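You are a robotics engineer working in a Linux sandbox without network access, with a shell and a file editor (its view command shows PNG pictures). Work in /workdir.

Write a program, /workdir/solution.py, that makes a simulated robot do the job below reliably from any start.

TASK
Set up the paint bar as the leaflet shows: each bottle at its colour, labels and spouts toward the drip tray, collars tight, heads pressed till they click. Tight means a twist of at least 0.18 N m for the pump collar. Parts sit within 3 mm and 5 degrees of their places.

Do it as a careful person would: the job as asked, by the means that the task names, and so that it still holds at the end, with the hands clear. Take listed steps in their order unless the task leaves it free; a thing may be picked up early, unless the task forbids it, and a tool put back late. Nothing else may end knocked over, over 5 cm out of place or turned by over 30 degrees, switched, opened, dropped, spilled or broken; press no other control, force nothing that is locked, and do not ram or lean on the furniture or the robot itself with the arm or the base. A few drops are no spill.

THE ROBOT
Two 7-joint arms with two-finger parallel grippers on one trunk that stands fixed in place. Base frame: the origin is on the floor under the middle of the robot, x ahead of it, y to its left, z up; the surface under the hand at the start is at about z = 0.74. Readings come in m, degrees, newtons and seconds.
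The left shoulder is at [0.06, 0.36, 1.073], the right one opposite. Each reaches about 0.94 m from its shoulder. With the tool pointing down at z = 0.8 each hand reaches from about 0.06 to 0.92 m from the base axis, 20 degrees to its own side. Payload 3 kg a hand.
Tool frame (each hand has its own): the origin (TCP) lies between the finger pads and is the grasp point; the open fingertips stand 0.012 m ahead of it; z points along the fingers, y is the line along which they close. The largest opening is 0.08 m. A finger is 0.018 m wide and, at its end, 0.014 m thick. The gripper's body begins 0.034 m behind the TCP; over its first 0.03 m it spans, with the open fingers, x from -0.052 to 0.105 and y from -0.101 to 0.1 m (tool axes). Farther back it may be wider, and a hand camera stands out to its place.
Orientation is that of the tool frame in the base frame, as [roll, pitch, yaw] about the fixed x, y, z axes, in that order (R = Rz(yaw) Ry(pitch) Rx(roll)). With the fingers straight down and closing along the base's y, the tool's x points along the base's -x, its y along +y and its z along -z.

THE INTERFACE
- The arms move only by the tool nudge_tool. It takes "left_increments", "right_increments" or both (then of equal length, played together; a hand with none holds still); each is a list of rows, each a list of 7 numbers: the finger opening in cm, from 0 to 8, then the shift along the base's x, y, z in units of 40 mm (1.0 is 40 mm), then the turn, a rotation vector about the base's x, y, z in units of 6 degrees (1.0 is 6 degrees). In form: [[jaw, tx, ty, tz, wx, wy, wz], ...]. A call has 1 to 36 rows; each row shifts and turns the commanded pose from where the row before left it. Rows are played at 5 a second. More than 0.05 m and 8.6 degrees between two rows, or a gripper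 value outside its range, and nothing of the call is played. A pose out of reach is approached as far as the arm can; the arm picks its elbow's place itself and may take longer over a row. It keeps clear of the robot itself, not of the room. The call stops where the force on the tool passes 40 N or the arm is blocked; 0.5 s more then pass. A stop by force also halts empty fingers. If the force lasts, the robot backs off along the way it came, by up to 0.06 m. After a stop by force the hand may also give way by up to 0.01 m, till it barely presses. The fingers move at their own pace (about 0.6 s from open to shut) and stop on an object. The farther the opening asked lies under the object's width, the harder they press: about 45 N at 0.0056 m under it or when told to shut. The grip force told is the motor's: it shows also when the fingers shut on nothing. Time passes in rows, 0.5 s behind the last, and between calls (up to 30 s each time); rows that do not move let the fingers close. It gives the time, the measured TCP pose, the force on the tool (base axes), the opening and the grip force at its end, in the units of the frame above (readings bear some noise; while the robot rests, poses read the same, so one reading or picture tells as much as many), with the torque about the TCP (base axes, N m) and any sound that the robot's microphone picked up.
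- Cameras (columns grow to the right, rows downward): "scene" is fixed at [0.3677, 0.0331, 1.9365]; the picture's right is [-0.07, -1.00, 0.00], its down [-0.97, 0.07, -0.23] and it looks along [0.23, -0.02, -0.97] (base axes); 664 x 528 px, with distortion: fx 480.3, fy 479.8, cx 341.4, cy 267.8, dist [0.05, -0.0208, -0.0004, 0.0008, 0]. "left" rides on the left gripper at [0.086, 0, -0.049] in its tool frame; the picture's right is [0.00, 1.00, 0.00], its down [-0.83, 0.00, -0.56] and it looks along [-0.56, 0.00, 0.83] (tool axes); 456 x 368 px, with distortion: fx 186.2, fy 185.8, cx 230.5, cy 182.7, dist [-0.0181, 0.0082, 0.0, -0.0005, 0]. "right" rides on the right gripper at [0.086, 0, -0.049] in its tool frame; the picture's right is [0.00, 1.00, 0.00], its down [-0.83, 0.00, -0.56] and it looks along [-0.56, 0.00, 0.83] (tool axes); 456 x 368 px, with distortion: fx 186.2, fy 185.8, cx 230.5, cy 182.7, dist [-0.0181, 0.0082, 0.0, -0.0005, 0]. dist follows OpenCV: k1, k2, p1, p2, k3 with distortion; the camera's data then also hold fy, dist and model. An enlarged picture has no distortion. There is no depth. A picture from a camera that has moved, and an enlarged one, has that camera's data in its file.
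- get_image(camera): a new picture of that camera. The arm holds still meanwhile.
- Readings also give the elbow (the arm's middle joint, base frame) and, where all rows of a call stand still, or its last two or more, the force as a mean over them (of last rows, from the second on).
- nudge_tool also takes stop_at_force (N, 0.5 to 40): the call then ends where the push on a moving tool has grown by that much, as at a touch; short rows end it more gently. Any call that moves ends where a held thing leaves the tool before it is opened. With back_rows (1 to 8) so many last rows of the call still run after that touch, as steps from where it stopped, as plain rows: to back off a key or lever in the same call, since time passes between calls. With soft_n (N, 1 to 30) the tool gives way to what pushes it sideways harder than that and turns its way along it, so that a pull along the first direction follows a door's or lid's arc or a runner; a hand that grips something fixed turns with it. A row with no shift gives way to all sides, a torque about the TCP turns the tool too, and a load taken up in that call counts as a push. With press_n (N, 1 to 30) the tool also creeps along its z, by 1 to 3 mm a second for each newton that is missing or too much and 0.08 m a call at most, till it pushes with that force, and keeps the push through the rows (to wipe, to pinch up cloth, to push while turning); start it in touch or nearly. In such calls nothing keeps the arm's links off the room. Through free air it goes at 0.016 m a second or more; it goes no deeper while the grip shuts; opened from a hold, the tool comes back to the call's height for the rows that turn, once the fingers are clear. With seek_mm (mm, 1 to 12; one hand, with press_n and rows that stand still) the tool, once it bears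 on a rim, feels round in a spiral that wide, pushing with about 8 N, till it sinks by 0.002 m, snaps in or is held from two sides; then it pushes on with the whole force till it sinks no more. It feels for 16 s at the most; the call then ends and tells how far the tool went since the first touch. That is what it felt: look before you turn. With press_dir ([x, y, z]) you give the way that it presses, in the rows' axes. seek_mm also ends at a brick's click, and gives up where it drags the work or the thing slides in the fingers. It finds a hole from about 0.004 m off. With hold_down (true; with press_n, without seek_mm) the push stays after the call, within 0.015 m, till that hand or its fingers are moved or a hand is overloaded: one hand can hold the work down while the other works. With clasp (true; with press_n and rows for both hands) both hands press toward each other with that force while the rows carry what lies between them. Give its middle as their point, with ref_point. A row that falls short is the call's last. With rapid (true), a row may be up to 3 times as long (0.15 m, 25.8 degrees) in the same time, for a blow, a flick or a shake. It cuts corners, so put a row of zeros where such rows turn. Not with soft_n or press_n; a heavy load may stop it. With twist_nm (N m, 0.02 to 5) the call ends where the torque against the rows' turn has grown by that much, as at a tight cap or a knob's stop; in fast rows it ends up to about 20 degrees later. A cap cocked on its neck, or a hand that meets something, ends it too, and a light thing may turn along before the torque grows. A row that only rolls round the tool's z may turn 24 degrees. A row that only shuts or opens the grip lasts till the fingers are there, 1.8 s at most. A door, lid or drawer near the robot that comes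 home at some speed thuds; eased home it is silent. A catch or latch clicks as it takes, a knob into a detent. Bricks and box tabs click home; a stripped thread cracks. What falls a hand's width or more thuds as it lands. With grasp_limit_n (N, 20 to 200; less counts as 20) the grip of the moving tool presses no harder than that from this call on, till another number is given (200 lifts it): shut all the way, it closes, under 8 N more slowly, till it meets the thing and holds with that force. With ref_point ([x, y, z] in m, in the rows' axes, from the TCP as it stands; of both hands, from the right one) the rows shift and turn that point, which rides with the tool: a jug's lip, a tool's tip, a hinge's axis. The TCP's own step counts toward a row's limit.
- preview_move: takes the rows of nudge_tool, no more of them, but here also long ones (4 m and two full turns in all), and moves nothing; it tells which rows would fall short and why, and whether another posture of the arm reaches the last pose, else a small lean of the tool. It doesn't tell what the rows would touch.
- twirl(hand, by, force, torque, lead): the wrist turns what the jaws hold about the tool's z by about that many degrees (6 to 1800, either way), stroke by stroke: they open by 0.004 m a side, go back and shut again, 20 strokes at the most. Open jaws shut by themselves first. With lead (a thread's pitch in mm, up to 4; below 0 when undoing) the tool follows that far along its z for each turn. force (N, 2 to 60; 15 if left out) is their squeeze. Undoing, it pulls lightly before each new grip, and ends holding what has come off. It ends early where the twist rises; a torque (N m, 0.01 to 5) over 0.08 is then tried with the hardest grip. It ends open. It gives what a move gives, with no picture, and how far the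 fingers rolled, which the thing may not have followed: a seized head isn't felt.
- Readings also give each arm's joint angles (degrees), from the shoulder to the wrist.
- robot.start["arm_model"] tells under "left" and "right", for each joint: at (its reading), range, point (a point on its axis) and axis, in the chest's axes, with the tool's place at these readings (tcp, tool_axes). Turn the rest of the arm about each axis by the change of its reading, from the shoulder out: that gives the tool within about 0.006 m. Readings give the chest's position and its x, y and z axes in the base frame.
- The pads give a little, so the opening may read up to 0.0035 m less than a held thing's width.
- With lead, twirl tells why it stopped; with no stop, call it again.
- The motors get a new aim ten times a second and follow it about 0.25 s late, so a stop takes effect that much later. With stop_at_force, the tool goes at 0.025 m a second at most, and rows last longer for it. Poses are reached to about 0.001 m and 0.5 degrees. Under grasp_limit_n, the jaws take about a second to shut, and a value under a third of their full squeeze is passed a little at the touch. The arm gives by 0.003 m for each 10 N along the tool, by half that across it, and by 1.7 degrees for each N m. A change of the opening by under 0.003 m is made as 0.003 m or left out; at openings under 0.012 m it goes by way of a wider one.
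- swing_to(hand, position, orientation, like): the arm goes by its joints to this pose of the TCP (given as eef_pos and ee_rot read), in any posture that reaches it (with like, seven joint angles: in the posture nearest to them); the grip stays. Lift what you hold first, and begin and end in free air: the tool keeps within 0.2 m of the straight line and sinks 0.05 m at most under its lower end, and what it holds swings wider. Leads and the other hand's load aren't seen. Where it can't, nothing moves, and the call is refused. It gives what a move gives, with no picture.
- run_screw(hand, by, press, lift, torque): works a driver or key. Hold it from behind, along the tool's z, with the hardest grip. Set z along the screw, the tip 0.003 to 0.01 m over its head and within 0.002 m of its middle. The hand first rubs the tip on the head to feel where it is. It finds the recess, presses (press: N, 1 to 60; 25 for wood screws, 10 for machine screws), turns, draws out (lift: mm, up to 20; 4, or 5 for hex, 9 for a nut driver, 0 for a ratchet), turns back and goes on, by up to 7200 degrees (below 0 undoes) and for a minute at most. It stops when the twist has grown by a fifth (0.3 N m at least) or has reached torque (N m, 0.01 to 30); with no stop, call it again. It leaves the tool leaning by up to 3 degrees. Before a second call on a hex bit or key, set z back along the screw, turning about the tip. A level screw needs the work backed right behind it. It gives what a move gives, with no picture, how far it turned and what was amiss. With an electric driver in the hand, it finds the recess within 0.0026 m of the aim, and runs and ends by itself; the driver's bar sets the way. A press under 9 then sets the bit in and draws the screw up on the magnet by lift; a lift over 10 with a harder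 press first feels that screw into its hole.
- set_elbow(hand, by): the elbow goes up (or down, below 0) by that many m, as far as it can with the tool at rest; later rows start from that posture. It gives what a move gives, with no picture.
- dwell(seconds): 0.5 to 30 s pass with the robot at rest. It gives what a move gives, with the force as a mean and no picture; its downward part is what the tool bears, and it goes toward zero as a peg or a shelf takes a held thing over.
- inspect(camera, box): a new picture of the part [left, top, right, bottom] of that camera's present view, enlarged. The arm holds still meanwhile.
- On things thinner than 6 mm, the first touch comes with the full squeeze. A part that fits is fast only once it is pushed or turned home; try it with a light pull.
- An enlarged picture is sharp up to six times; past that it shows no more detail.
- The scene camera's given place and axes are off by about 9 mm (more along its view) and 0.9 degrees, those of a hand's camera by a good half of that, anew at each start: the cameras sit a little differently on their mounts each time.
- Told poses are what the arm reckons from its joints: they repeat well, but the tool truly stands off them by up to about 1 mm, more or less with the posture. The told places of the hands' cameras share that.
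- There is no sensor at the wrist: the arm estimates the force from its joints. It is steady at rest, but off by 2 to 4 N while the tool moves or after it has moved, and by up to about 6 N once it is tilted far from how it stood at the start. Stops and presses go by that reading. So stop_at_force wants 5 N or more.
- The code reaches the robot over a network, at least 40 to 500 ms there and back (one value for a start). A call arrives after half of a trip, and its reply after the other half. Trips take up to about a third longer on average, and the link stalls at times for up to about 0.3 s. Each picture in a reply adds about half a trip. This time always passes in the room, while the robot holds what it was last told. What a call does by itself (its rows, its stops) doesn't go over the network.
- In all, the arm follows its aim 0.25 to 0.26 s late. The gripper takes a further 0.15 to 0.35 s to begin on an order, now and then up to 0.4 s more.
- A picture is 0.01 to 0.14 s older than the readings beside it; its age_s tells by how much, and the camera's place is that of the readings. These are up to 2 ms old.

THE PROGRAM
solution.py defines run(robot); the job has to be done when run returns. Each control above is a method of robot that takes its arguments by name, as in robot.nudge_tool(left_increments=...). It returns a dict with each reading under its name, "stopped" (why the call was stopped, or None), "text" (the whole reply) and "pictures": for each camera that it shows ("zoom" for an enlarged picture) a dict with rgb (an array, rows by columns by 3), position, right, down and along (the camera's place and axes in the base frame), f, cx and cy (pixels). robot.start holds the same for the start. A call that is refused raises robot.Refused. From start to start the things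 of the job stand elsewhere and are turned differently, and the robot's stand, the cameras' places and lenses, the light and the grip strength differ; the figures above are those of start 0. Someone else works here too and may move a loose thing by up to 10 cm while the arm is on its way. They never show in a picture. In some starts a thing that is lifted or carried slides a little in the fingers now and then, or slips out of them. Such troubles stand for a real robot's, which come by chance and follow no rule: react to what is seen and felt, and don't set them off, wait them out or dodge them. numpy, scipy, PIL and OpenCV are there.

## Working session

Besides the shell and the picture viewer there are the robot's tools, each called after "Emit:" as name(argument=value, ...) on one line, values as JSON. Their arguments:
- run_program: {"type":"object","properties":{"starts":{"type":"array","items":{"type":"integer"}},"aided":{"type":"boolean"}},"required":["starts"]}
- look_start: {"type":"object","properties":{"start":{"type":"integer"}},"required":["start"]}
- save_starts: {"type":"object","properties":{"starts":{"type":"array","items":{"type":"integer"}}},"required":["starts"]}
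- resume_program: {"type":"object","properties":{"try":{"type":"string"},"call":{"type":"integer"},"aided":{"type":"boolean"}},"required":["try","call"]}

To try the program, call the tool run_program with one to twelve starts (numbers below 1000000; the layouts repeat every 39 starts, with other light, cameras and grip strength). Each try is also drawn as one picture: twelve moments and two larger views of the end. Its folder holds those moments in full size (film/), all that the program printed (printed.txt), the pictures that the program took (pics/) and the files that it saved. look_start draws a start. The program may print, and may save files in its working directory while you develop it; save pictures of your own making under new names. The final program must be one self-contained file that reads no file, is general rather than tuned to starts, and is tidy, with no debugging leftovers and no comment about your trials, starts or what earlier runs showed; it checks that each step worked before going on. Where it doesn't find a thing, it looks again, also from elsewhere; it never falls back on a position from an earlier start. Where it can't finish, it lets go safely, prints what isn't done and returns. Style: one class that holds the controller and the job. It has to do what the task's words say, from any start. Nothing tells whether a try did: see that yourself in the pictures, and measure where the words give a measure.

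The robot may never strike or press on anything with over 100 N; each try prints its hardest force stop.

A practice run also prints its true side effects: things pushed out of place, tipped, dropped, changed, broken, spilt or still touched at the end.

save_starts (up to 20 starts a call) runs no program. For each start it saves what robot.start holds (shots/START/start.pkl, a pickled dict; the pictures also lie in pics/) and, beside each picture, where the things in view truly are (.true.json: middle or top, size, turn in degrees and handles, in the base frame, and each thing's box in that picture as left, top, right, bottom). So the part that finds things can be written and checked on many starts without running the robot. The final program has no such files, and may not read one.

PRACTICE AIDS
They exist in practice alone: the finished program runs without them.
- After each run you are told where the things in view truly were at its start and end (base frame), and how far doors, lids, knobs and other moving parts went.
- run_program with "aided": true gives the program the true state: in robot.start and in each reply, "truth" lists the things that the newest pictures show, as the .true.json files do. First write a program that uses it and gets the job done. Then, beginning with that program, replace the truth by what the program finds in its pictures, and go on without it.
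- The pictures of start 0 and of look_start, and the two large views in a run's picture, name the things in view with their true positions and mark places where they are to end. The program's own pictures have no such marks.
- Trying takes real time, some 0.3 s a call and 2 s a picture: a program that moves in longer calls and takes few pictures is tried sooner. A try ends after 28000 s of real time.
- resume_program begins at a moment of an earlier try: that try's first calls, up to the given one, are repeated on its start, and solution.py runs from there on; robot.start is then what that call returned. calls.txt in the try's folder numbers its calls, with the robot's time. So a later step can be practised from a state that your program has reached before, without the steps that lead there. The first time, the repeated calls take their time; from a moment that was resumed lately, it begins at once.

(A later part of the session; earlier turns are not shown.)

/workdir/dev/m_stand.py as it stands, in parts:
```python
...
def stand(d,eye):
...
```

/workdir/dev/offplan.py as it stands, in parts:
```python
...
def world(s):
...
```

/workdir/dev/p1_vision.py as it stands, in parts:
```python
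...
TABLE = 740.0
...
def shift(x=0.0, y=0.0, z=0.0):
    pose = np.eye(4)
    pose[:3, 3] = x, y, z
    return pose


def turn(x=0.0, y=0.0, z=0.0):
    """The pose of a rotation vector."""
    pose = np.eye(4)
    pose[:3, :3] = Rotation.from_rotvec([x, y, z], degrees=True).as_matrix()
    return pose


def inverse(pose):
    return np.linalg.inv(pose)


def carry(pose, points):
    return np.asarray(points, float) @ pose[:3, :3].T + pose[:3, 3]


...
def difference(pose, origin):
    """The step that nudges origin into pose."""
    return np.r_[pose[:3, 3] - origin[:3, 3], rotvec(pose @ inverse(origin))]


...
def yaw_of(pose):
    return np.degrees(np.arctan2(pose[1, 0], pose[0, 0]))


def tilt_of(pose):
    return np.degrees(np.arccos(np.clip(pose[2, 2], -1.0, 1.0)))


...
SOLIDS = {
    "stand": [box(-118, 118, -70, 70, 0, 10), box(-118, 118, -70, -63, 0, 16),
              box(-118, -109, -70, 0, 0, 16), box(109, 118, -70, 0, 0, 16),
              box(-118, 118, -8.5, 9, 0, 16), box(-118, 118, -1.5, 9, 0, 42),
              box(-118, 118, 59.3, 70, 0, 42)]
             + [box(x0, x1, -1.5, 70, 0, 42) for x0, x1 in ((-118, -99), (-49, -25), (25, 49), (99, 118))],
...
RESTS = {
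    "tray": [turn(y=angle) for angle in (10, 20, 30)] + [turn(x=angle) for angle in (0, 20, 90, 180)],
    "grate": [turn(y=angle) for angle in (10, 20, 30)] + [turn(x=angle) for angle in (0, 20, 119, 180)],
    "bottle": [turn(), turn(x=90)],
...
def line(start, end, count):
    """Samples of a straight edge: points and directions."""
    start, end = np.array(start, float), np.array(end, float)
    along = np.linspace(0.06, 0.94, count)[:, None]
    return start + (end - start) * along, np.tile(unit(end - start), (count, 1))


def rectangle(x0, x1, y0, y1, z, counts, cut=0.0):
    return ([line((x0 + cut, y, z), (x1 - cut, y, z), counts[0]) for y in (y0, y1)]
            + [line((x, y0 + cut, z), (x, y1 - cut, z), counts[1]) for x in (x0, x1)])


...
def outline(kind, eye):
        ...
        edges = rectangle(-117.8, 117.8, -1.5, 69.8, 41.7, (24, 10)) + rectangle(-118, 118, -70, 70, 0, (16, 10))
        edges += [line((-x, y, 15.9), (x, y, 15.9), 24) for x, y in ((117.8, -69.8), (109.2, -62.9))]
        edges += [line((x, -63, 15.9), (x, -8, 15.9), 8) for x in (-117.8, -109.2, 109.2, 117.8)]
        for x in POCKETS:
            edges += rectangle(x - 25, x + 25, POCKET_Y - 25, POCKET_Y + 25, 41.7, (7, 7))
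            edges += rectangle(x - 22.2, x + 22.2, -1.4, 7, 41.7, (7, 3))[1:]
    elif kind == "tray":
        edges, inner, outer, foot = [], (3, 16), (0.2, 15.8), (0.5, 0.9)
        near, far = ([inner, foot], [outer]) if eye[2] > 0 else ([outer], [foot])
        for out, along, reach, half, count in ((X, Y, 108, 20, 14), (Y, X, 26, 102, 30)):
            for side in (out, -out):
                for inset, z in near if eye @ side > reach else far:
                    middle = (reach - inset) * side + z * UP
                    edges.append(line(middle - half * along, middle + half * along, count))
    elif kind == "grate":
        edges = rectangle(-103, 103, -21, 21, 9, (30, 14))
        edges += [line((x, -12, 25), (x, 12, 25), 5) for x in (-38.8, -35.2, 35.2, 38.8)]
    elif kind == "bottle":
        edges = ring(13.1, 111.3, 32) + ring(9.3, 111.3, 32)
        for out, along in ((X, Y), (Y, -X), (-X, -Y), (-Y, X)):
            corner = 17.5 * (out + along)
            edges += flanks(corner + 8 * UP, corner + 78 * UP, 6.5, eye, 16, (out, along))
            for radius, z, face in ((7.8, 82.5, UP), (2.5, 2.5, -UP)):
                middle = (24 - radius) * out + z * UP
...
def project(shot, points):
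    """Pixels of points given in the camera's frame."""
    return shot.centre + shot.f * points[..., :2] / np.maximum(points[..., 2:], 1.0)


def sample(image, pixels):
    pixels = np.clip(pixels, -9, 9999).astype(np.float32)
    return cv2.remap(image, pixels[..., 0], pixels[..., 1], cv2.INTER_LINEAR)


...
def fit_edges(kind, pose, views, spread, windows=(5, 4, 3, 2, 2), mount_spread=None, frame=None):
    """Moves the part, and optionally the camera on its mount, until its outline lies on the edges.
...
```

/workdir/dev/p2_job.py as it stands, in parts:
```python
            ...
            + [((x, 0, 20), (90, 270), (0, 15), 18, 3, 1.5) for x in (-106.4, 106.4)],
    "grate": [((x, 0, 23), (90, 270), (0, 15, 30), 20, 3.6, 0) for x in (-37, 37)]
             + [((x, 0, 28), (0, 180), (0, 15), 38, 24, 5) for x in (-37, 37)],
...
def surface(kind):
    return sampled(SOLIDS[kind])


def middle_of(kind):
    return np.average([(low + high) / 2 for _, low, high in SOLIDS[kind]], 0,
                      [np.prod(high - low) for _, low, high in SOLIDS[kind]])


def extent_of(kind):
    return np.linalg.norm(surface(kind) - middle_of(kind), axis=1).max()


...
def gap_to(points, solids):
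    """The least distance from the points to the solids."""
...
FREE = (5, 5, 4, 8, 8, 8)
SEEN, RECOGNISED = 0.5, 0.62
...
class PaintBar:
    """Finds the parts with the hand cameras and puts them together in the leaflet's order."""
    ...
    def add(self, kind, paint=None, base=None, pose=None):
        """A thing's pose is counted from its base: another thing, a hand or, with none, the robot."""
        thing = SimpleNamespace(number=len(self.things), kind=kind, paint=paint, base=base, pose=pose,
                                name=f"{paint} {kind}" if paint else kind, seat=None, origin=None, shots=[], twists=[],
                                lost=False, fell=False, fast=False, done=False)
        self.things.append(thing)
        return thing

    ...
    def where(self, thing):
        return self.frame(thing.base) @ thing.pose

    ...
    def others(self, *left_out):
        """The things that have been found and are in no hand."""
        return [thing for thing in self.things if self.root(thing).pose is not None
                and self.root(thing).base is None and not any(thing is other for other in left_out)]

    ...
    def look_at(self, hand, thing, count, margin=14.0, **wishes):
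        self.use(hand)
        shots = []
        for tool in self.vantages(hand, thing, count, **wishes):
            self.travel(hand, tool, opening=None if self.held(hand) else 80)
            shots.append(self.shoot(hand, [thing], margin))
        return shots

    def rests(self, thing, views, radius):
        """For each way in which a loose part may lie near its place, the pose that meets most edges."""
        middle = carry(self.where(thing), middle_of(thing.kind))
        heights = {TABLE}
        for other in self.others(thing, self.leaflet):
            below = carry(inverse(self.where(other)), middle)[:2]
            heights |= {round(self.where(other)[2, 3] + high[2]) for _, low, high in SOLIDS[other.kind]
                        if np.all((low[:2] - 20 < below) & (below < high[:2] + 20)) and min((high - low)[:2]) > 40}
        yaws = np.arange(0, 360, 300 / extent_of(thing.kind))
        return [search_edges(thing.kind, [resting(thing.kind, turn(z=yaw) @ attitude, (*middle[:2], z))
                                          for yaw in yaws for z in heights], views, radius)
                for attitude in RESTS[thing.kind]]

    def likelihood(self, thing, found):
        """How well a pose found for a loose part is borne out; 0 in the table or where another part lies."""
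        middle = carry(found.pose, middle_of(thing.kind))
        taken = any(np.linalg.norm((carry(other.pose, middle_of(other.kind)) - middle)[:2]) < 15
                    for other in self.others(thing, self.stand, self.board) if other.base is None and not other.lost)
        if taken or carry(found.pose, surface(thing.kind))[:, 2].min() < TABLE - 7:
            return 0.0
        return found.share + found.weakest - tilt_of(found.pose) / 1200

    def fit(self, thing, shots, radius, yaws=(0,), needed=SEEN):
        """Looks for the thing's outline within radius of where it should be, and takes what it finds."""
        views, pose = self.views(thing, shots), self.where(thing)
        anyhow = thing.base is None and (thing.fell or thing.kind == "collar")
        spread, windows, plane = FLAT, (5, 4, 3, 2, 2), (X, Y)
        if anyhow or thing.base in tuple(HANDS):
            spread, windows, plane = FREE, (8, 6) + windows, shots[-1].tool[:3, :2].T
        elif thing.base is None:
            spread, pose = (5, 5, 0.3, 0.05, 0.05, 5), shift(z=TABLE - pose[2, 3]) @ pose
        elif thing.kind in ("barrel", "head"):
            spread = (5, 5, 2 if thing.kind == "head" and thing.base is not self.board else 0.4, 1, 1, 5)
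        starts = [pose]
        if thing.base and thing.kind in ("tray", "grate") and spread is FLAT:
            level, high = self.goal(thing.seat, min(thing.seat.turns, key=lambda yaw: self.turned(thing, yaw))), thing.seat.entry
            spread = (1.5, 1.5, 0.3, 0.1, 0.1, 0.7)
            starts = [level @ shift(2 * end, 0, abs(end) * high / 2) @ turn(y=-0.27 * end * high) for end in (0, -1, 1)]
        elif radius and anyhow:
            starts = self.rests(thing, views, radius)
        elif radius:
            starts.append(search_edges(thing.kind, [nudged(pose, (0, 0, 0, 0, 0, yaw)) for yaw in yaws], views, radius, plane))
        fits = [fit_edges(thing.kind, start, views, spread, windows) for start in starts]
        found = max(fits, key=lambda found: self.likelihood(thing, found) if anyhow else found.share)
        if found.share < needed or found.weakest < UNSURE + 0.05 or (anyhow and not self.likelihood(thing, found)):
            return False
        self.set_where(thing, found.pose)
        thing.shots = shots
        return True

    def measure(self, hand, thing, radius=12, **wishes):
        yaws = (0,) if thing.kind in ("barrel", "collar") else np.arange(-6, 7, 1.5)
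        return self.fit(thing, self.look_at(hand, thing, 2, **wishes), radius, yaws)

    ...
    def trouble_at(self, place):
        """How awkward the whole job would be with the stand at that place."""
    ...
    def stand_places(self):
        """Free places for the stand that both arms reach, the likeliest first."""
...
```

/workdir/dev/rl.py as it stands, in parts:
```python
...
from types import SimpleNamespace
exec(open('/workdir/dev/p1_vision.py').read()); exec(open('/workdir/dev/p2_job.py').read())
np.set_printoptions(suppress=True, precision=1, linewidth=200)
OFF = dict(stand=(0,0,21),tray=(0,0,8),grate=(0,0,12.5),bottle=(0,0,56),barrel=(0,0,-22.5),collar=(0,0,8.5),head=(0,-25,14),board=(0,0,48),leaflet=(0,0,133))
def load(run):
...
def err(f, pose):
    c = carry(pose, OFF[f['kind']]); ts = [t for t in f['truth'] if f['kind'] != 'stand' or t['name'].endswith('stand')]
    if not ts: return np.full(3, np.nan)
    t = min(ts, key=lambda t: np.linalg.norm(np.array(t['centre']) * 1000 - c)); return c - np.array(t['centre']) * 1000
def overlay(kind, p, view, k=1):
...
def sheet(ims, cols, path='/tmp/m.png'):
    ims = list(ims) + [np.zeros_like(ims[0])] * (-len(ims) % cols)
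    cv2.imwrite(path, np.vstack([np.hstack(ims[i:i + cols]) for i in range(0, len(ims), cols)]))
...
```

View /tmp/m.png

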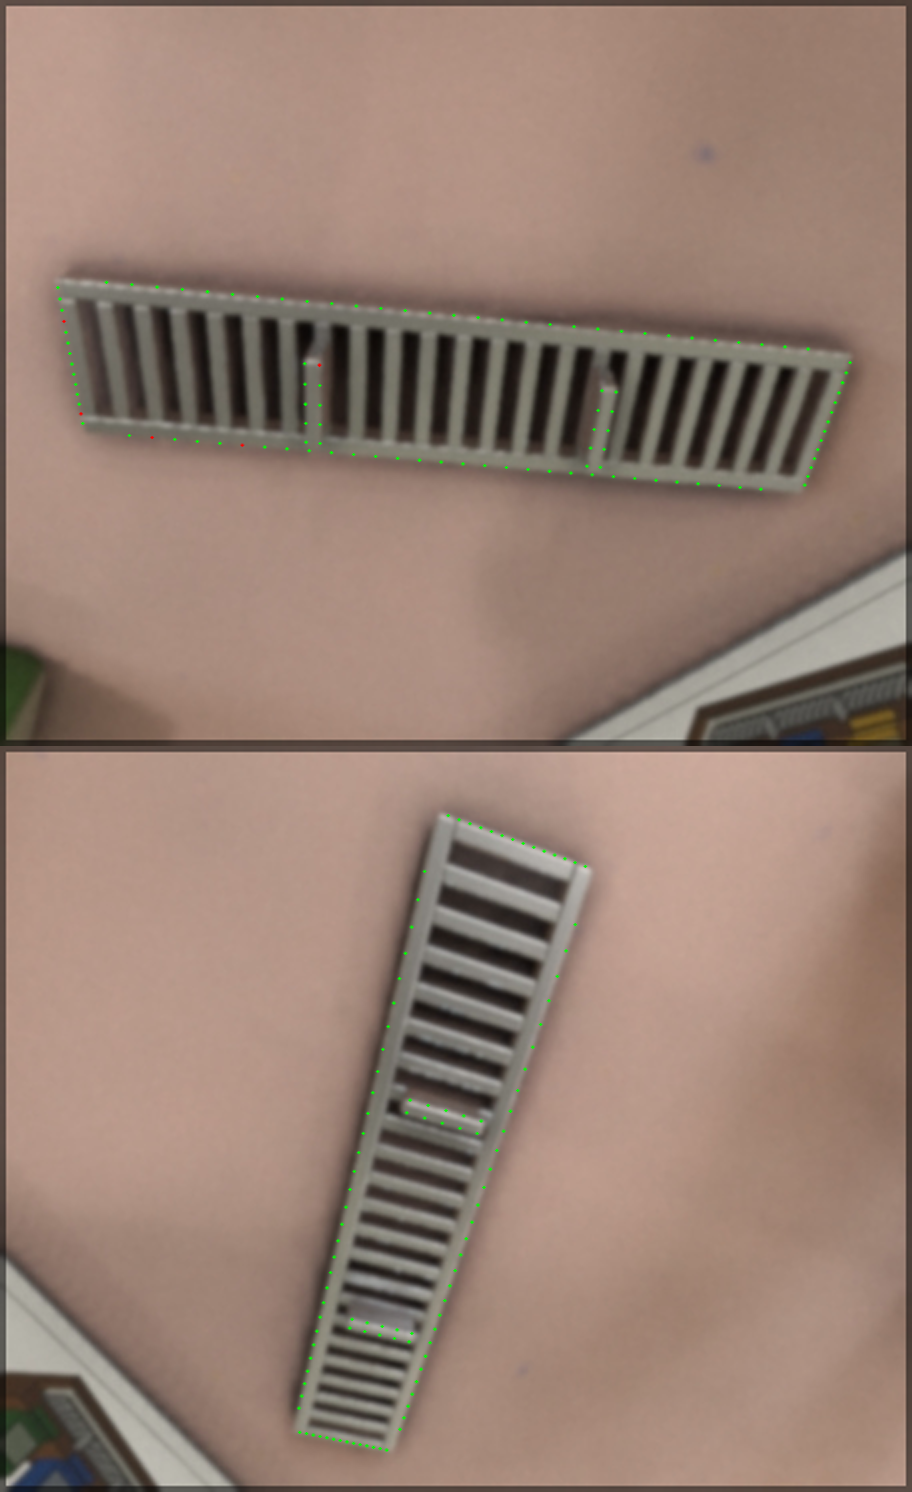

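```bash
cd /workdir; cat > dev/fallentest.py <<'E'
exec(open('/workdir/dev/rl.py').read()); import time, multiprocessing as mp
G=pickle.load(open('/tmp/fallen.pkl','rb'))
def V(g):
    return [(SimpleNamespace(**{**d,'image':cv2.imdecode(d['jpg'],1).astype(np.float32),'free':cv2.imdecode(d['free'],0).astype(np.float32)/255}),cam,[(p,SOLIDS[n]) for p,n in bl]) for d,cam,bl in g['views']]
def one(i):
    g=G[i]; cv2.setNumThreads(1); kind=g['kind']; views=V(g); job=PaintBar.__new__(PaintBar)
    job.things=[]; job.stand=job.board=job.leaflet=None
    for p,n in g['views'][0][2]:
        t=job.add(n,pose=p)
        if n in('stand','board'): setattr(job,n,t)
        if n=='tray' and p[2,3]>748: t.lost=True
    th=job.add(kind,pose=shift(*(g['mid']-middle_of(kind)))); th.fell=True; job.views=lambda t,s:views; t0=time.time()
    ok=job.fit(th,[v[0] for v in views],18+extent_of(kind)/8,needed=RECOGNISED)
    e=carry(th.pose,OFF[kind])-np.array(g['t']['centre'])*1000
    return i,ok,e,tilt_of(th.pose),time.time()-t0,th.pose
if __name__=='__main__':
    kinds=sys.argv[1].split(','); idx=[i for i,g in enumerate(G) if g['kind'] in kinds and (g['kind']!='collar' or g['t']['tilt']>20 or i%4==0)]
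    with mp.Pool(2) as P: R=P.map(one,idx,1)
    n=0
    for i,ok,e,tilt,dt,_ in R:
        g=G[i]; near=np.linalg.norm(np.array(g['t']['centre'])[:2]*1000-g['mid'][:2])<32
        good=(ok and np.abs(e).max()<3.5 and abs(tilt-g['t']['tilt'])<6) or (not ok and not near); n+=good
        if not good: print(i,g['run'],g['n'],g['kind'],'views',len(g['views']),'near' if near else 'far','found' if ok else 'NOT',e,'tilt %.0f/%d'%(tilt,g['t']['tilt']),'z',g['t']['foot_top_z'][0])
    print(n,'of',len(R),'max time %.0f'%max(r[4] for r in R))
E
python3 - <<'E'
p='/workdir/dev/p1_vision.py'; s=open(p).read()
s=s.replace('''[turn(y=angle) for angle in (10, 20, 30)] + [turn(x=angle) for angle in (0, 20, 90, 180)]''','''[turn(y=angle) for angle in (4, 10, 17, 26)] + [turn(x=angle) for angle in (0, 20, 45, 90, 180)]''')
s=s.replace('''[turn(y=angle) for angle in (10, 20, 30)] + [turn(x=angle) for angle in (0, 20, 119, 180)]''','''[turn(y=angle) for angle in (4, 10, 17, 26)] + [turn(x=angle) for angle in (0, 20, 45, 119, 180)]''')
s=s.replace("edges = rectangle(-103, 103, -21, 21, 9, (30, 14))","edges = rectangle(-103, 103, -21, 21, 9 if eye[2] > 0 else 0, (30, 14))")
open(p,'w').write(s)
p='/workdir/dev/p2_job.py'; s=open(p).read()
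old=s[s.index('''            heights |= {round(self.where(other)'''):s.index('''        yaws = np.arange(0, 360, 300 / extent_of''')]
new='''            heights |= {round(self.where(other)[2, 3] + high[2]) for is_round, low, high in SOLIDS[other.kind]
                        if np.all((low[:2] - 20 < below) & (below < high[:2] + 20)) and not is_round}
'''
s=s.replace(old,new); open(p,'w').write(s)
E
time timeout 570 python3 dev/fallentest.py tray,grate
```

```text
117 025_start7 66 tray views 3 far found [-0.5  4.8  0.4] tilt 0/0 z 0.74
130 025_start7 181 tray views 2 far found [-73.8 167.    8.1] tilt 23/0 z 0.74
131 025_start7 188 tray views 2 far found [-73.8 167.7   7.6] tilt 26/0 z 0.74
152 026_start12 116 grate views 3 near found [-9.2 -3.4  6.1] tilt 48/119 z 0.732
155 026_start14 53 tray views 3 near found [-0.8  0.2  1.6] tilt 179/0 z 0.782
156 026_start14 62 tray views 2 far found [-39.  -42.8 -42.7] tilt 0/0 z 0.782
157 026_start14 71 tray views 2 far found [-40.9 -42.5 -33.2] tilt 3/0 z 0.782
158 026_start14 82 tray views 2 far found [-40.2 -43.1 -33.2] tilt 5/0 z 0.782
159 026_start14 93 tray views 2 far found [-39.5 -35.3 -20.1] tilt 5/0 z 0.782
160 026_start14 102 tray views 2 far found [-40.5 -44.  -35. ] tilt 2/0 z 0.782
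161 026_start14 113 tray views 2 far found [-40.4 -40.5 -33.1] tilt 4/0 z 0.782
183 026_start9 53 tray views 3 near found [-0.   0.8 -0.2] tilt 2/180 z 0.74
188 026_start9 175 grate views 3 near found [-9.8  1.1 -4. ] tilt 2/3 z 0.754
189 026_start9 185 grate views 2 near found [-13.8   6.3  -2.5] tilt 10/3 z 0.754
192 026_start9 220 grate views 2 near found [-17.7   2.8  -3.8] tilt 4/3 z 0.754
193 026_start9 232 grate views 2 near found [-12.8   2.1  -3.2] tilt 1/4 z 0.754
194 026_start9 242 grate views 2 near found [-9.9  0.7 -3.3] tilt 5/4 z 0.754
49 of 66 max time 28
real	4m54.523s
user	9m24.984s
sys	0m3.539s
```

```bash
cd /workdir; cat > /tmp/a.py <<'E'
exec(open('/workdir/dev/fallentest.py').read().split("if __name__")[0])
ims=[]
for i in (155,183,188):
    g=G[i]; views=V(g); kind=g['kind']; t=g['t']; res=[]
    for att in ([turn(),turn(x=180)] if kind=='tray' else [turn(y=3.5),turn(y=-3.5)]):
        R=turn(z=t['yaw'])@att; P=shift(*(np.array(t['centre'])*1000-carry(R,OFF[kind])))@R
        r=fit_edges(kind,P,views,FREE,(5,4,3,2,2)); print(i,'%.2f %.2f'%(r.share,r.weakest),difference(r.pose,P)); res.append(r)
    r=res[0] if i==155 else res[1] if i==183 else max(res,key=lambda r:r.share)
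    ims+=[cv2.resize(overlay(kind,r.pose,v),(456,368)) for v in views]
sheet(ims,3)
E
python3 /tmp/a.py
```

```text
155 1.00 0.94 [-0.9  0.   0.3  0.1 -0.3  0. ]
155 0.99 0.89 [-0.7  0.3  1.6 -0.3  0.6  0. ]
183 0.88 0.83 [-0.   0.6 -0.6 -0.   0.   0.4]
183 0.87 0.74 [-0.2  0.5  0.5 -0.3 -0.2  0.4]
188 0.79 0.67 [-1.   0.   0.1 -0.3  0.3  0. ]
188 0.76 0.72 [-0.8  0.8  0.2  3.6 -0.2 -0.5]
```

View /tmp/m.png

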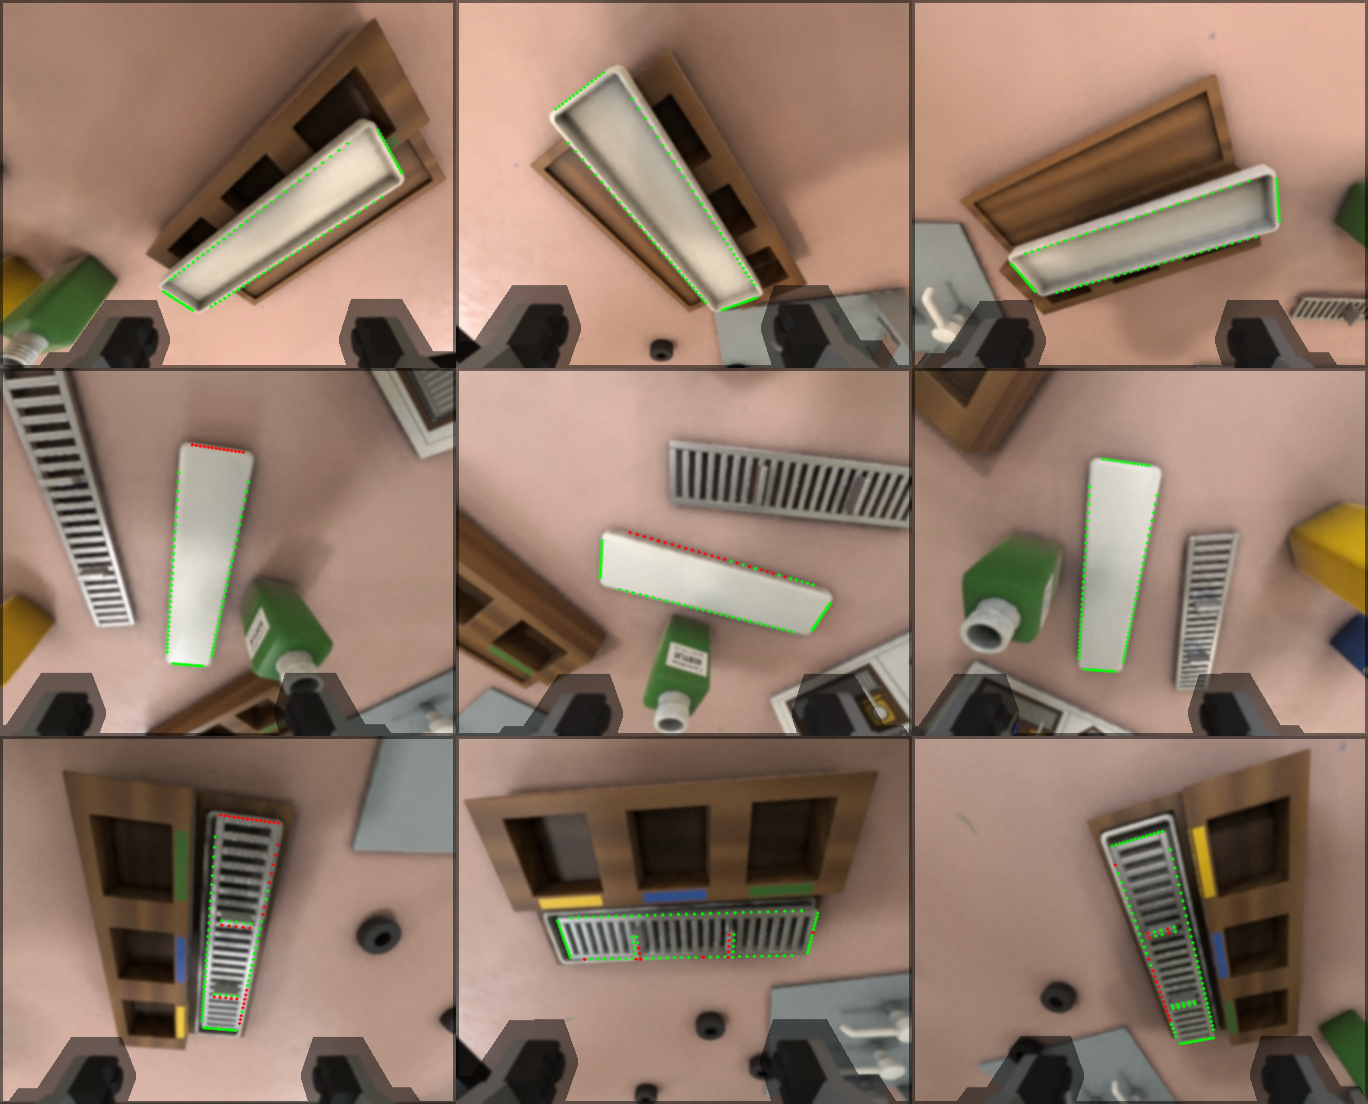

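```bash
cd /workdir; cat > /tmp/a.py <<'E'
exec(open('/workdir/dev/rl.py').read()); import glob
xs=np.arange(-110,110,.2); ys=np.arange(-26,26,.2); acc=[]
for d in sorted(glob.glob('/workdir/runs/025_start*')):
    F,shot,shots=load(d.split('/')[-1])
    for f in F.values():
        if f['kind']=='grate' and f['q']>0.95 and f['result'][2,3]<745 and len(f['views'])==2:
            for s,cam,_ in f['V']():
                P=np.stack(np.meshgrid(xs,ys,9.0),-1)[:,:,0]; im=sample(s.image,project(s,carry(inverse(cam)@f['result'],P))).mean(2); im/=np.percentile(im,90)
                acc+=[im,im[::-1,::-1]]
            break
m=np.mean(acc,0); cv2.imwrite('/tmp/m.png',np.clip(m*230,0,255).astype(np.uint8)); print(len(acc))
p=m[np.abs(ys)<9].mean(0); g=np.gradient(p); pk=[i for i in range(3,len(g)-3) if abs(g[i])==np.abs(g[i-3:i+4]).max() and abs(g[i])>0.008]
print([(round(xs[i],1),'+' if g[i]>0 else '-') for i in pk if xs[i]>-3])
p=m[:,np.abs(xs)<25].mean(1); g=np.gradient(p); print([(round(ys[i],1),round(g[i],3)) for i in range(3,len(g)-3) if abs(g[i])==np.abs(g[i-3:i+4]).max() and abs(g[i])>0.008])
E
python3 /tmp/a.py | sed 's/np.float64//g; s/np.float32//g'
```

```text
44
[((-2.2), '+'), ((2.0), '-'), ((7.0), '+'), ((11.2), '-'), ((16.2), '+'), ((20.4), '-'), ((25.4), '+'), ((29.4), '-'), ((33.8), '+'), ((39.2), '-'), ((43.8), '+'), ((48.0), '-'), ((53.0), '+'), ((57.2), '-'), ((62.0), '+'), ((66.4), '-'), ((71.2), '+'), ((75.4), '-'), ((80.4), '+'), ((84.6), '-'), ((89.6), '+'), ((93.8), '-'), ((98.8), '+'), ((103.0), '-')]
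[((-24.8), (-0.01)), ((-21.2), (0.039)), ((-16.2), (-0.041)), ((16.0), (0.041)), ((21.0), (-0.039)), ((24.6), (0.01))]
```

View /tmp/m.png

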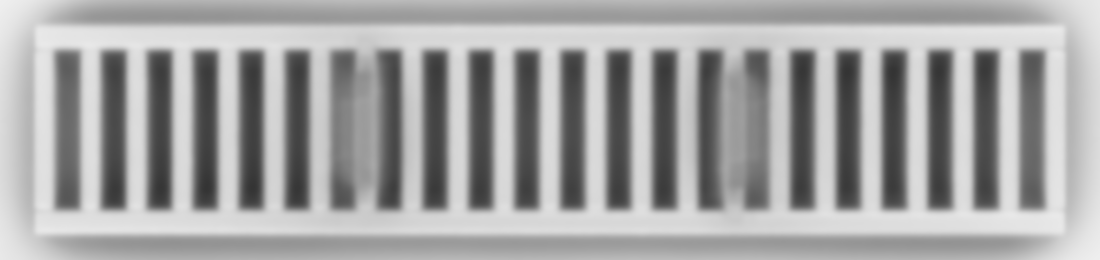

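```bash
cd /workdir; cp dev/p1_vision.py /tmp/p1_before.py; python3 - <<'E'
p='/workdir/dev/p1_vision.py'; s=open(p).read()
s=s.replace('''        edges = rectangle(-103, 103, -21, 21, 9 if eye[2] > 0 else 0, (30, 14))
''','''        face = 9 if eye[2] > 0 else 0
        edges = rectangle(-103, 103, -21, 21, face, (30, 14))
        for x in 9.18 * np.array([-10.5, -8.5, -6.5, -1.5, 1.5, 6.5, 8.5, 10.5]):
            edges += [line((x, y, face), (x + 1e-3, y, face), 1) for y in (-16.1, 16.1)]
            edges += [line((x + side, -8, face), (x + side, 8, face), 2) for side in (-2.5, 2.5)]
''')
s=s.replace("near, far = ([inner, foot], [outer])","near, far = ([inner, foot], [outer, inner])")
open(p,'w').write(s)
E
cat > /tmp/a.py <<'E'
exec(open('/workdir/dev/rl.py').read()); import glob,collections
R=collections.defaultdict(list)
for d in sorted(glob.glob('/workdir/runs/025_start*')+glob.glob('/workdir/runs/023_start*')):
    F,shot,shots=load(d.split('/')[-1])
    for key,g in itertools.groupby(F.values(),key=lambda f:(f['kind'],tuple(v[0] for v in f['views']),str(f['args'][0]))):
        g=list(g); f=max(g,key=lambda f:f['q'])
        if f['kind'] not in('tray','grate') or f['q']<0.5 or np.abs(err(f,f['result'])).max()>4 or key[2].count('8, 8, 8') or '0.01' in key[2] or any(not isinstance(n,str) for v in f['views'] for _,n in v[2]): continue
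        V=f['V'](); rs=[fit_edges(f['kind'],x['prior'],V,*x['args'][0],**x['args'][1]) for x in g]; r=max(rs,key=lambda r:r.share)
        R[f['kind'],'seated' if f['result'][2,3]>745 else 'loose',min(len(V),4)].append((f['q'],r.share,r.weakest,np.linalg.norm(err(f,f['result'])),np.linalg.norm(err(f,r.pose))))
for k,v in sorted(R.items()):
    v=np.array(v); print(k,len(v),'q old',np.percentile(v[:,0],[0,50]).round(2).tolist(),'new',np.percentile(v[:,1],[0,50]).round(2).tolist(),'weak',np.percentile(v[:,2],[0,50]).round(2).tolist(),'err old',np.percentile(v[:,3],[50,100]).round(2).tolist(),'new',np.percentile(v[:,4],[50,100]).round(2).tolist())
E
python3 /tmp/a.py; timeout 480 python3 dev/fallentest.py tray,grate
```

```text
('grate', 'loose', 1) 16 q old [0.89, 0.98] new [0.94, 0.99] weak [0.82, 0.91] err old [0.6, 1.32] new [0.62, 1.34]
('grate', 'loose', 2) 16 q old [0.9, 0.99] new [0.93, 0.99] weak [0.84, 0.95] err old [0.72, 1.36] new [0.68, 1.34]
('grate', 'loose', 3) 16 q old [0.9, 0.96] new [0.91, 0.97] weak [0.81, 0.93] err old [0.66, 1.32] new [0.65, 1.31]
('grate', 'loose', 4) 13 q old [0.74, 0.77] new [0.74, 0.79] weak [0.7, 0.77] err old [2.76, 5.22] new [3.41, 4.75]
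('grate', 'seated', 2) 16 q old [0.86, 0.95] new [0.88, 0.96] weak [0.78, 0.91] err old [0.77, 2.08] new [0.69, 2.04]
('tray', 'loose', 1) 16 q old [0.64, 0.91] new [0.71, 0.85] weak [0.36, 0.58] err old [0.68, 2.7] new [0.75, 2.95]
('tray', 'loose', 2) 16 q old [0.89, 1.0] new [0.9, 0.96] weak [0.74, 0.9] err old [0.56, 2.85] new [0.64, 2.88]
('tray', 'loose', 3) 14 q old [0.85, 0.9] new [0.83, 0.9] weak [0.76, 0.86] err old [0.57, 2.79] new [0.62, 2.91]
('tray', 'loose', 4) 10 q old [0.61, 0.65] new [0.66, 0.73] weak [0.55, 0.69] err old [3.74, 4.74] new [3.38, 4.06]
('tray', 'seated', 1) 15 q old [0.52, 0.95] new [0.56, 0.96] weak [0.34, 0.71] err old [0.79, 3.54] new [0.88, 3.56]
('tray', 'seated', 2) 32 q old [0.76, 0.99] new [0.78, 0.94] weak [0.58, 0.86] err old [0.59, 3.66] new [0.67, 1.64]
('tray', 'seated', 3) 14 q old [0.74, 0.94] new [0.82, 0.92] weak [0.75, 0.83] err old [0.57, 1.66] new [0.69, 1.6]
118 025_start7 73 tray views 3 far found [-0.1  0.4  1.1] tilt 178/0 z 0.74
131 025_start7 188 tray views 2 far found [-70.4 173.   14.1] tilt 45/0 z 0.74
151 026_start12 70 tray views 2 near found [-1.3 -0.2  0.8] tilt 170/11 z 0.74
153 026_start12 126 grate views 2 near found [ 3.8  2.9 -1.8] tilt 123/119 z 0.732
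154 026_start12 138 grate views 2 near NOT [-3.3  5.6 10.9] tilt 0/119 z 0.732
155 026_start14 53 tray views 3 near found [-0.8  0.2  1.6] tilt 179/0 z 0.782
156 026_start14 62 tray views 2 far found [-37.3 -37.7 -34. ] tilt 178/0 z 0.782
157 026_start14 71 tray views 2 far found [-35.1 -38.2 -35. ] tilt 4/0 z 0.782
159 026_start14 93 tray views 2 far found [-37.3 -36.4 -32.5] tilt 172/0 z 0.782
160 026_start14 102 tray views 2 far found [-38.6 -38.2 -40.1] tilt 7/0 z 0.782
168 026_start3 116 grate views 3 near NOT [-2.9 -4.1  3.9] tilt 0/45 z 0.74
173 026_start3 197 grate views 2 near NOT [-3.4  0.5  6.3] tilt 0/45 z 0.74
192 026_start9 220 grate views 2 near found [-17.8   2.8  -3.9] tilt 4/3 z 0.754
193 026_start9 232 grate views 2 near found [-8.5  1.7 -4. ] tilt 0/4 z 0.754
194 026_start9 242 grate views 2 near found [-8.3  1.3 -3.5] tilt 5/4 z 0.754
51 of 66 max time 33
```

```bash
cd /workdir; cat > /tmp/a.py <<'E'
exec(open('/workdir/dev/fallentest.py').read().split("if __name__")[0])
_fe=fit_edges
def fit_edges(kind,pose,*a,**k):
    r=_fe(kind,pose,*a,**k); c=np.array(g['t']['centre'])*1000
    if r.share>0.55: print('   start',carry(pose,OFF[kind])-c,'tilt %.0f'%tilt_of(pose),'-> %.2f %.2f'%(r.share,r.weakest),carry(r.pose,OFF[kind])-c,'tilt %.0f'%tilt_of(r.pose),'low %.1f'%(carry(r.pose,surface(kind))[:,2].min()-TABLE))
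    return r
for i in (118,151,155,168,154):
    g=G[i]; print(i,g['t'],g['mid']); one(i)
E
python3 /tmp/a.py
```

```text
118 {'name': 'drip tray', 'centre': [0.774, 0.2, 0.748], 'size': [0.216, 0.052, 0.016], 'yaw': -93.0, 'tilt': 0, 'foot_top_z': [0.74, 0.756]} [771.2 163.9 763. ]
   start [-2.8 -4.4  7.4] tilt 4 -> 0.84 0.75 [-1.1 -3.9  0.2] tilt 2 low -2.7
   start [-9.2 -4.8 18.5] tilt 10 -> 0.63 0.58 [-8.1 -4.6 16.1] tilt 13 low -8.1
   start [-15.5  -5.2  30.9] tilt 17 -> 0.56 0.51 [-14.6  -6.7  31. ] tilt 20 low -5.0
   start [ 0.4 -4.2  0. ] tilt 0 -> 0.86 0.50 [-0.6 -2.7 -0.7] tilt 0 low -1.1
   start [-0.8 -4.1  8.1] tilt 20 -> 0.80 0.75 [-1.  -0.1  0.1] tilt 7 low -3.4
   start [-2.1 -7.3 15.3] tilt 45 -> 0.63 0.46 [-1.5 -3.3 14.8] tilt 42 low -0.1
   start [ 3.9 -4.6 18. ] tilt 90 -> 0.61 0.39 [ 6.2  0.4 16.5] tilt 80 low -2.7
   start [ 0.4 -4.2  0. ] tilt 180 -> 1.00 0.92 [-0.1  0.4  1.1] tilt 178 low -0.1
151 {'name': 'drip tray', 'centre': [0.557, 0.145, 0.76], 'size': [0.216, 0.052, 0.016], 'yaw': -5.0, 'tilt': 11, 'foot_top_z': [0.74, 0.78]} [553.4 142.8 763. ]
   start [-0.2  1.  -4.6] tilt 4 -> 0.78 0.57 [ 0.8 -0.5 -1.1] tilt 10 low -0.6
   start [-3.6  1.  -2. ] tilt 0 -> 0.89 0.79 [-1.3 -0.3 -0.6] tilt 10 low 0.3
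   start [-3.5 -0.9 -3.9] tilt 20 -> 0.91 0.81 [-1.3 -0.3 -0.6] tilt 10 low 0.2
   start [-3.6 -2.2 -2. ] tilt 180 -> 0.99 0.92 [-1.3 -0.2  0.8] tilt 170 low 2.0
155 {'name': 'drip tray', 'centre': [0.562, 0.055, 0.79], 'size': [0.216, 0.052, 0.016], 'yaw': -69.0, 'tilt': 0, 'foot_top_z': [0.782, 0.798]} [534.5  40.  766. ]
   start [-40.4 -40.3 -34.6] tilt 4 -> 0.65 0.61 [-38.7 -38.9 -29.6] tilt 7 low 7.7
   start [-2.2  4.8 -7.5] tilt 10 -> 0.61 0.59 [-1.6  3.6 -5.3] tilt 7 low 24.4
   start [1.2 1.  0. ] tilt 0 -> 0.84 0.78 [1.8 1.  0.2] tilt 0 low 42.2
   start [ -9.2  -1.3 -10.7] tilt 45 -> 0.67 0.55 [-9.4 -2.5 -9.1] tilt 40 low 18.2
   start [-37.  -13.7 -24. ] tilt 90 -> 0.71 0.44 [-35.5 -11.9 -21.7] tilt 87 low 1.9
   start [-2.  1.  0.] tilt 180 -> 0.99 0.89 [-0.8  0.2  1.6] tilt 179 low 43.2
168 {'name': 'steel grate', 'centre': [0.638, 0.229, 0.764], 'size': [0.206, 0.042, 0.025], 'yaw': 123.0, 'tilt': 45, 'foot_top_z': [0.74, 0.787]} [635.1 224.9 760.3]
   start [-2.6 -1.4 -4.3] tilt 4 -> 0.60 0.57 [-1.4 -0.5 -3.4] tilt 19 low -4.5
   start [ -2.9  -1.  -11.5] tilt 0 -> 0.60 0.57 [-2.2 -1.5 -9.2] tilt 12 low -2.6
   start [-0.7 -2.7 -5.1] tilt 20 -> 0.62 0.56 [-1.3 -1.7 -6.5] tilt 33 low -8.9
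   start [-1.5  1.9 -0.3] tilt 45 -> 0.57 0.40 [-1.3  2.2 -2. ] tilt 48 low -3.0
   start [-17.8  -7.6  -7.3] tilt 119 -> 0.69 0.58 [-17.   -8.2 -13.1] tilt 113 low -10.7
   start [  0.2  -4.1 -11.5] tilt 180 -> 0.62 0.49 [ -5.1  -6.9 -13.5] tilt 159 low -5.6
154 {'name': 'steel grate', 'centre': [0.672, 0.229, 0.757], 'size': [0.206, 0.042, 0.025], 'yaw': -65.0, 'tilt': 119, 'foot_top_z': [0.732, 0.781]} [668.7 234.6 760.3]
   start [-8.2 -5.9  6.7] tilt 45 -> 0.62 0.49 [-7.7 -6.9  6. ] tilt 48 low -1.2
   start [-0.3  2.1 -0.3] tilt 119 -> 0.67 0.47 [ 0.3  0.2 -0.3] tilt 118 low -0.6
```

```bash
cd /workdir; python3 - <<'E'
p='/workdir/dev/p2_job.py'; s=open(p).read()
old=s[s.index('    def likelihood(self'):s.index('    def fit(self, thing')]
new='''    def likelihood(self, thing, found):
        """How well a loose part's pose is borne out; 0 inside the table or the stand, or where another part lies."""
        points, middle = carry(found.pose, surface(thing.kind)), carry(found.pose, middle_of(thing.kind))
        core = [(False, low + 4, high - 4) for _, low, high in SOLIDS["stand"]]
        taken = any(np.linalg.norm((carry(other.pose, middle_of(other.kind)) - middle)[:2]) < 15
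                    for other in self.others(thing, self.stand, self.board) if other.base is None and not other.lost)
        if taken or points[:, 2].min() < TABLE - 7 or not gap_to(carry(inverse(self.stand.pose), points), core):
            return 0.0
        return found.share + found.weakest - tilt_of(found.pose) / 1200

'''
s=s.replace(old,new)
s=s.replace('''        fits = [fit_edges(thing.kind, start, views, spread, windows) for start in starts]
''','''        fits = [fit_edges(thing.kind, start, views, spread, windows) for start in starts]
        if anyhow and thing.kind == "tray":
            fits += [fit_edges("tray", found.pose @ shift(z=16) @ turn(x=180), views, spread, (2, 2)) for found in fits]
''')
s=s.replace('''"grate": [((x, 0, 23), (90, 270), (0, 15, 30), 20, 3.6, 0)''','''"grate": [((x, 0, 23), (90, 270), (0, 15, 30), 36, 3.6, 0)''')
open(p,'w').write(s)
p='/workdir/dev/fallentest.py'; s=open(p).read()
s=s.replace("    th=job.add(kind","    job.stand=job.stand or SimpleNamespace(pose=shift(5000))\n    th=job.add(kind"); open(p,'w').write(s)
E
timeout 580 python3 dev/fallentest.py tray,grate
```

```text
131 025_start7 188 tray views 2 far found [-70.4 173.   14.1] tilt 45/0 z 0.74
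151 026_start12 70 tray views 2 near found [-1.3 -0.2  0.8] tilt 170/11 z 0.74
153 026_start12 126 grate views 2 near found [ 3.8  2.9 -1.8] tilt 123/119 z 0.732
154 026_start12 138 grate views 2 near NOT [-3.3  5.6 10.9] tilt 0/119 z 0.732
156 026_start14 62 tray views 2 far found [-37.3 -37.7 -34. ] tilt 178/0 z 0.782
157 026_start14 71 tray views 2 far found [-38.6 -42.5 -30.6] tilt 179/0 z 0.782
158 026_start14 82 tray views 2 far found [-28.8 -48.6 -25.9] tilt 175/0 z 0.782
159 026_start14 93 tray views 2 far found [-33.3 -42.8 -26.8] tilt 178/0 z 0.782
168 026_start3 116 grate views 3 near NOT [-2.9 -4.1  3.9] tilt 0/45 z 0.74
173 026_start3 197 grate views 2 near NOT [-3.4  0.5  6.3] tilt 0/45 z 0.74
192 026_start9 220 grate views 2 near found [-17.8   2.8  -3.9] tilt 4/3 z 0.754
193 026_start9 232 grate views 2 near found [-8.5  1.7 -4. ] tilt 0/4 z 0.754
194 026_start9 242 grate views 2 near found [-8.3  1.3 -3.5] tilt 5/4 z 0.754
53 of 66 max time 34
```

```bash
cd /workdir; python3 - <<'E'
p='/workdir/dev/p2_job.py'; s=open(p).read()
s=s.replace("            starts = self.rests(thing, views, radius)","            starts += self.rests(thing, views, radius)")
s=s.replace("self.look_at(hand, thing, 2, **wishes), radius, yaws)","self.look_at(hand, thing, 3 if thing.fell else 2, **wishes), radius, yaws)")
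open(p,'w').write(s)
E
grep -n "fell" dev/p2_job.py | cut -c1-150; timeout 580 python3 dev/fallentest.py collar,head,bottle
```

```text
186:                                lost=False, fell=False, fast=False, done=False)
273:            load.lost = load.fell = True
482:        anyhow = thing.base is None and (thing.fell or thing.kind == "collar")
511:        return self.fit(thing, self.look_at(hand, thing, 3 if thing.fell else 2, **wishes), radius, yaws)
588:            thing.base, thing.fell, extent = None, True, extent_of(thing.kind)
1077:            thing.lost = thing.fell = True
16 023_start5 136 collar views 2 near NOT [-8.3 -7.9  2.8] tilt 0/0 z 0.74
47 024_start48 116 collar views 3 far found [   4.8  -47.5 -222.4] tilt 179/50 z 0.948
48 024_start48 122 collar views 2 far found [   5.1  -47.5 -222.3] tilt 180/50 z 0.948
68 of 71 max time 8
```

```bash
cd /workdir; grep -n "fit#13[3-9] \|fit#14[0-5] " runs/023_start5/out.txt | tr -s ' ' | sed 's/step \[[^]]*\]//' | cut -c1-140; cat > /tmp/a.py <<'E'
exec(open('/workdir/dev/fallentest.py').read().split("if __name__")[0])
_fe=fit_edges
def fit_edges(kind,pose,*a,**k):
    r=_fe(kind,pose,*a,**k); c=np.array(g['t']['centre'])*1000
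    print('   start',carry(pose,OFF[kind])-c,'tilt %.0f'%tilt_of(pose),'-> %.2f %.2f'%(r.share,r.weakest),carry(r.pose,OFF[kind])-c,'tilt %.0f'%tilt_of(r.pose),'low %.1f'%(carry(r.pose,surface(kind))[:,2].min()-TABLE))
    return r
for i in (16,):
    g=G[i]; print(i,g['t'],g['mid'],[(p[:3,3],n) for p,n in g['views'][0][2]]); one(i)
E
python3 /tmp/a.py
```

```text
216:392 752 fit#133 collar n1 q 0.00/0.05 at [ 504.8 -319. 740.9] -84.2  err [ 0.7 -0.1 1.4] tilt 1.1/0
219:398 765 fit#134 barrel n2 q 0.72/0.68 at [656. 77. 863.8] -46.6  err [0.1 0. 0.3] tilt 0.1/0
220:398 765 fit#135 barrel n2 q 0.72/0.68 at [656. 77. 863.8] -46.6  err [0.1 0. 0.3] tilt 0.1/0
221:402 774 fit#136 collar n2 q 0.00/0.03 at [ 495.1 -325.1 740. ] 146.0  err [-8.9 -6.1 0.5] tilt 0.0/0
222:402 774 fit#137 collar n2 q 0.00/0.03 at [ 495.4 -330.1 744.1] -132.9  err [-10.2 -9.6 4.3] tilt 15.0/0
223:402 774 fit#138 collar n2 q 0.00/0.02 at [ 514.3 -333.5 757. ] -116.7  err [ 2.7 -10.7 9. ] tilt 90.0/0
224:402 774 fit#139 collar n2 q 0.00/0.02 at [ 496.3 -309.5 757. ] 0.0  err [-7.7 9.5 0.5] tilt 180.0/0
225:406 782 fit#140 collar n2 q 0.00/0.03 at [ 515.9 -327.1 740. ] -100.5  err [11.9 -8.1 0.5] tilt 0.0/0
226:406 782 fit#141 collar n2 q 0.00/0.03 at [ 520.7 -329.8 744.1] 0.0  err [ 16.7 -13. 4.3] tilt 15.0/0
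227:406 782 fit#142 collar n2 q 0.00/0.02 at [ 524.8 -332.4 757. ] -149.2  err [16.5 -6.1 9. ] tilt 90.0/0
228:406 782 fit#143 collar n2 q 0.00/0.03 at [ 520.7 -317.5 757. ] 113.5  err [16.7 1.5 0.5] tilt 180.0/0
233:428 821 fit#144 stand n8 q 0.79/0.76 at [639.3 -2.9 740.1] -76.4  err [-0.6 0.1 0.1] dyaw -0.4 tilt 0.0/0
234:428 821 fit#145 stand n8 q 0.79/0.76 at [639.3 -2.9 740.1] -76.4  err [-0.6 0.1 0.1] dyaw -0.4 tilt 0.0/0
16 {'name': 'pump collar', 'centre': [0.504, -0.319, 0.748], 'size': [0.035, 0.035, 0.017], 'yaw': 91.0, 'tilt': 0, 'foot_top_z': [0.74, 0.757]} [ 495.7 -326.9  750.4] [(array([ 751.7, -273.6,  739.9]), 'board'), (array([ 432., -140.,  740.]), 'collar'), (array([ 754. , -202.6,  759.9]), 'head'), (array([ 764.1, -271.8,  759.9]), 'head'), (array([ 774.2, -341.1,  759.9]), 'head')]
   start [-8.3 -7.9  2.8] tilt 0 -> 0.00 0.03 [-8.3 -7.9  2.8] tilt 0 low 2.3
   start [-12.4 -20.1   0.5] tilt 0 -> 0.01 0.03 [-11.7 -20.2   0.6] tilt 0 low 0.1
   start [-14.5 -20.    4.3] tilt 15 -> 0.01 0.03 [-14.1 -20.1   4.4] tilt 15 low 0.1
   start [-20.1 -14.    9. ] tilt 90 -> 0.01 0.03 [-20.2 -14.    9.2] tilt 89 low 0.1
   start [-14.4   0.2   0.5] tilt 180 -> 0.00 0.02 [-14.4   0.2   0.5] tilt 180 low 0.0
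```

```bash
cd /workdir; cat > /tmp/a.py <<'E'
exec(open('/workdir/dev/offplan.py').read())
for s in range(20):
    try: job=world(s)
    except Exception as e: print(s,repr(e)); continue
    if any(t.pose is None for t in job.things): print(s,'missing',[t.name for t in job.things if t.pose is None]); job.parts=[t for t in job.parts if t.pose is not None and (t.seat.base.pose is not None)]
    P=job.stand.pose
    try:
        now=job.trouble_at(P); o=[]
        for effort,place in job.stand_places(): o.append((job.trouble_at(place)+effort+6,job.trouble_at(place),difference(place,P)))
        b=min(o,key=lambda x:x[0]); print(s,P[:2,3],'%.0f'%yaw_of(P),'now %.0f'%now,'best %.0f (%.0f)'%b[:2],b[2][[0,1,5]],'MOVE' if b[0]<now else '',flush=True)
    except Exception as e: print(s,repr(e))
E
timeout 580 python3 /tmp/a.py
```

```text
0 [725. -70.] 74 now 39 best 32 (25) [-65. -10.   0.] MOVE
1 [523.   2.] -178 now 38 best 33 (26) [-3. -2. 30.] MOVE
2 [696.  85.] 100 now 45 best 40 (33) [-36. -25.   0.] MOVE
3 [746.  56.] 99 now 101 best 39 (31) [-146.   24.    0.] MOVE
4 [743.  47.] -85 now 59 best 31 (19) [-303.   -7.   30.] MOVE
5 [731.   0.] -16 now 45 best 33 (23) [-91.   0. -75.] MOVE
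6 [753.   8.] -180 now 118 best 38 (26) [-253.  -28.   30.] MOVE
7 [525.  30.] 14 now 29 best 36 (29) [ -5. -10.  -0.] 
8 [763. -18.] 180 now 176 best 48 (36) [-243.  118.   30.] MOVE
9 [529.  35.] -6 now 22 best 28 (22) [-9.  5. -0.] 
10 [ 881. -118.] -171 now 512 best 34 (21) [-361.  178.   15.] MOVE
11 [706.  54.] -3 now 44 best 36 (28) [-126.  -14.   15.] MOVE
12 [591.  68.] -177 now 43 best 50 (41) [-71.  -8. -30.] 
13 [729.  68.] -55 now 49 best 29 (19) [-269.   72.    0.] MOVE
14 [559.  30.] -66 now 19 best 25 (19) [ 1. 30. -0.] 
15 [644. 132.] -64 now 35 best 32 (24) [-84. -12.  15.] MOVE
16 [678.  97.] -43 now 31 best 27 (19) [-78.   3. -15.] MOVE
17 [641. 106.] 62 now 85 best 33 (25) [-61.  -6.  15.] MOVE
18 [864. -21.] 172 now 516 best 38 (24) [-424.    1.   45.] MOVE
19 [583. 163.] -82 now 28 best 31 (23) [-43. -23.  30.] 
```

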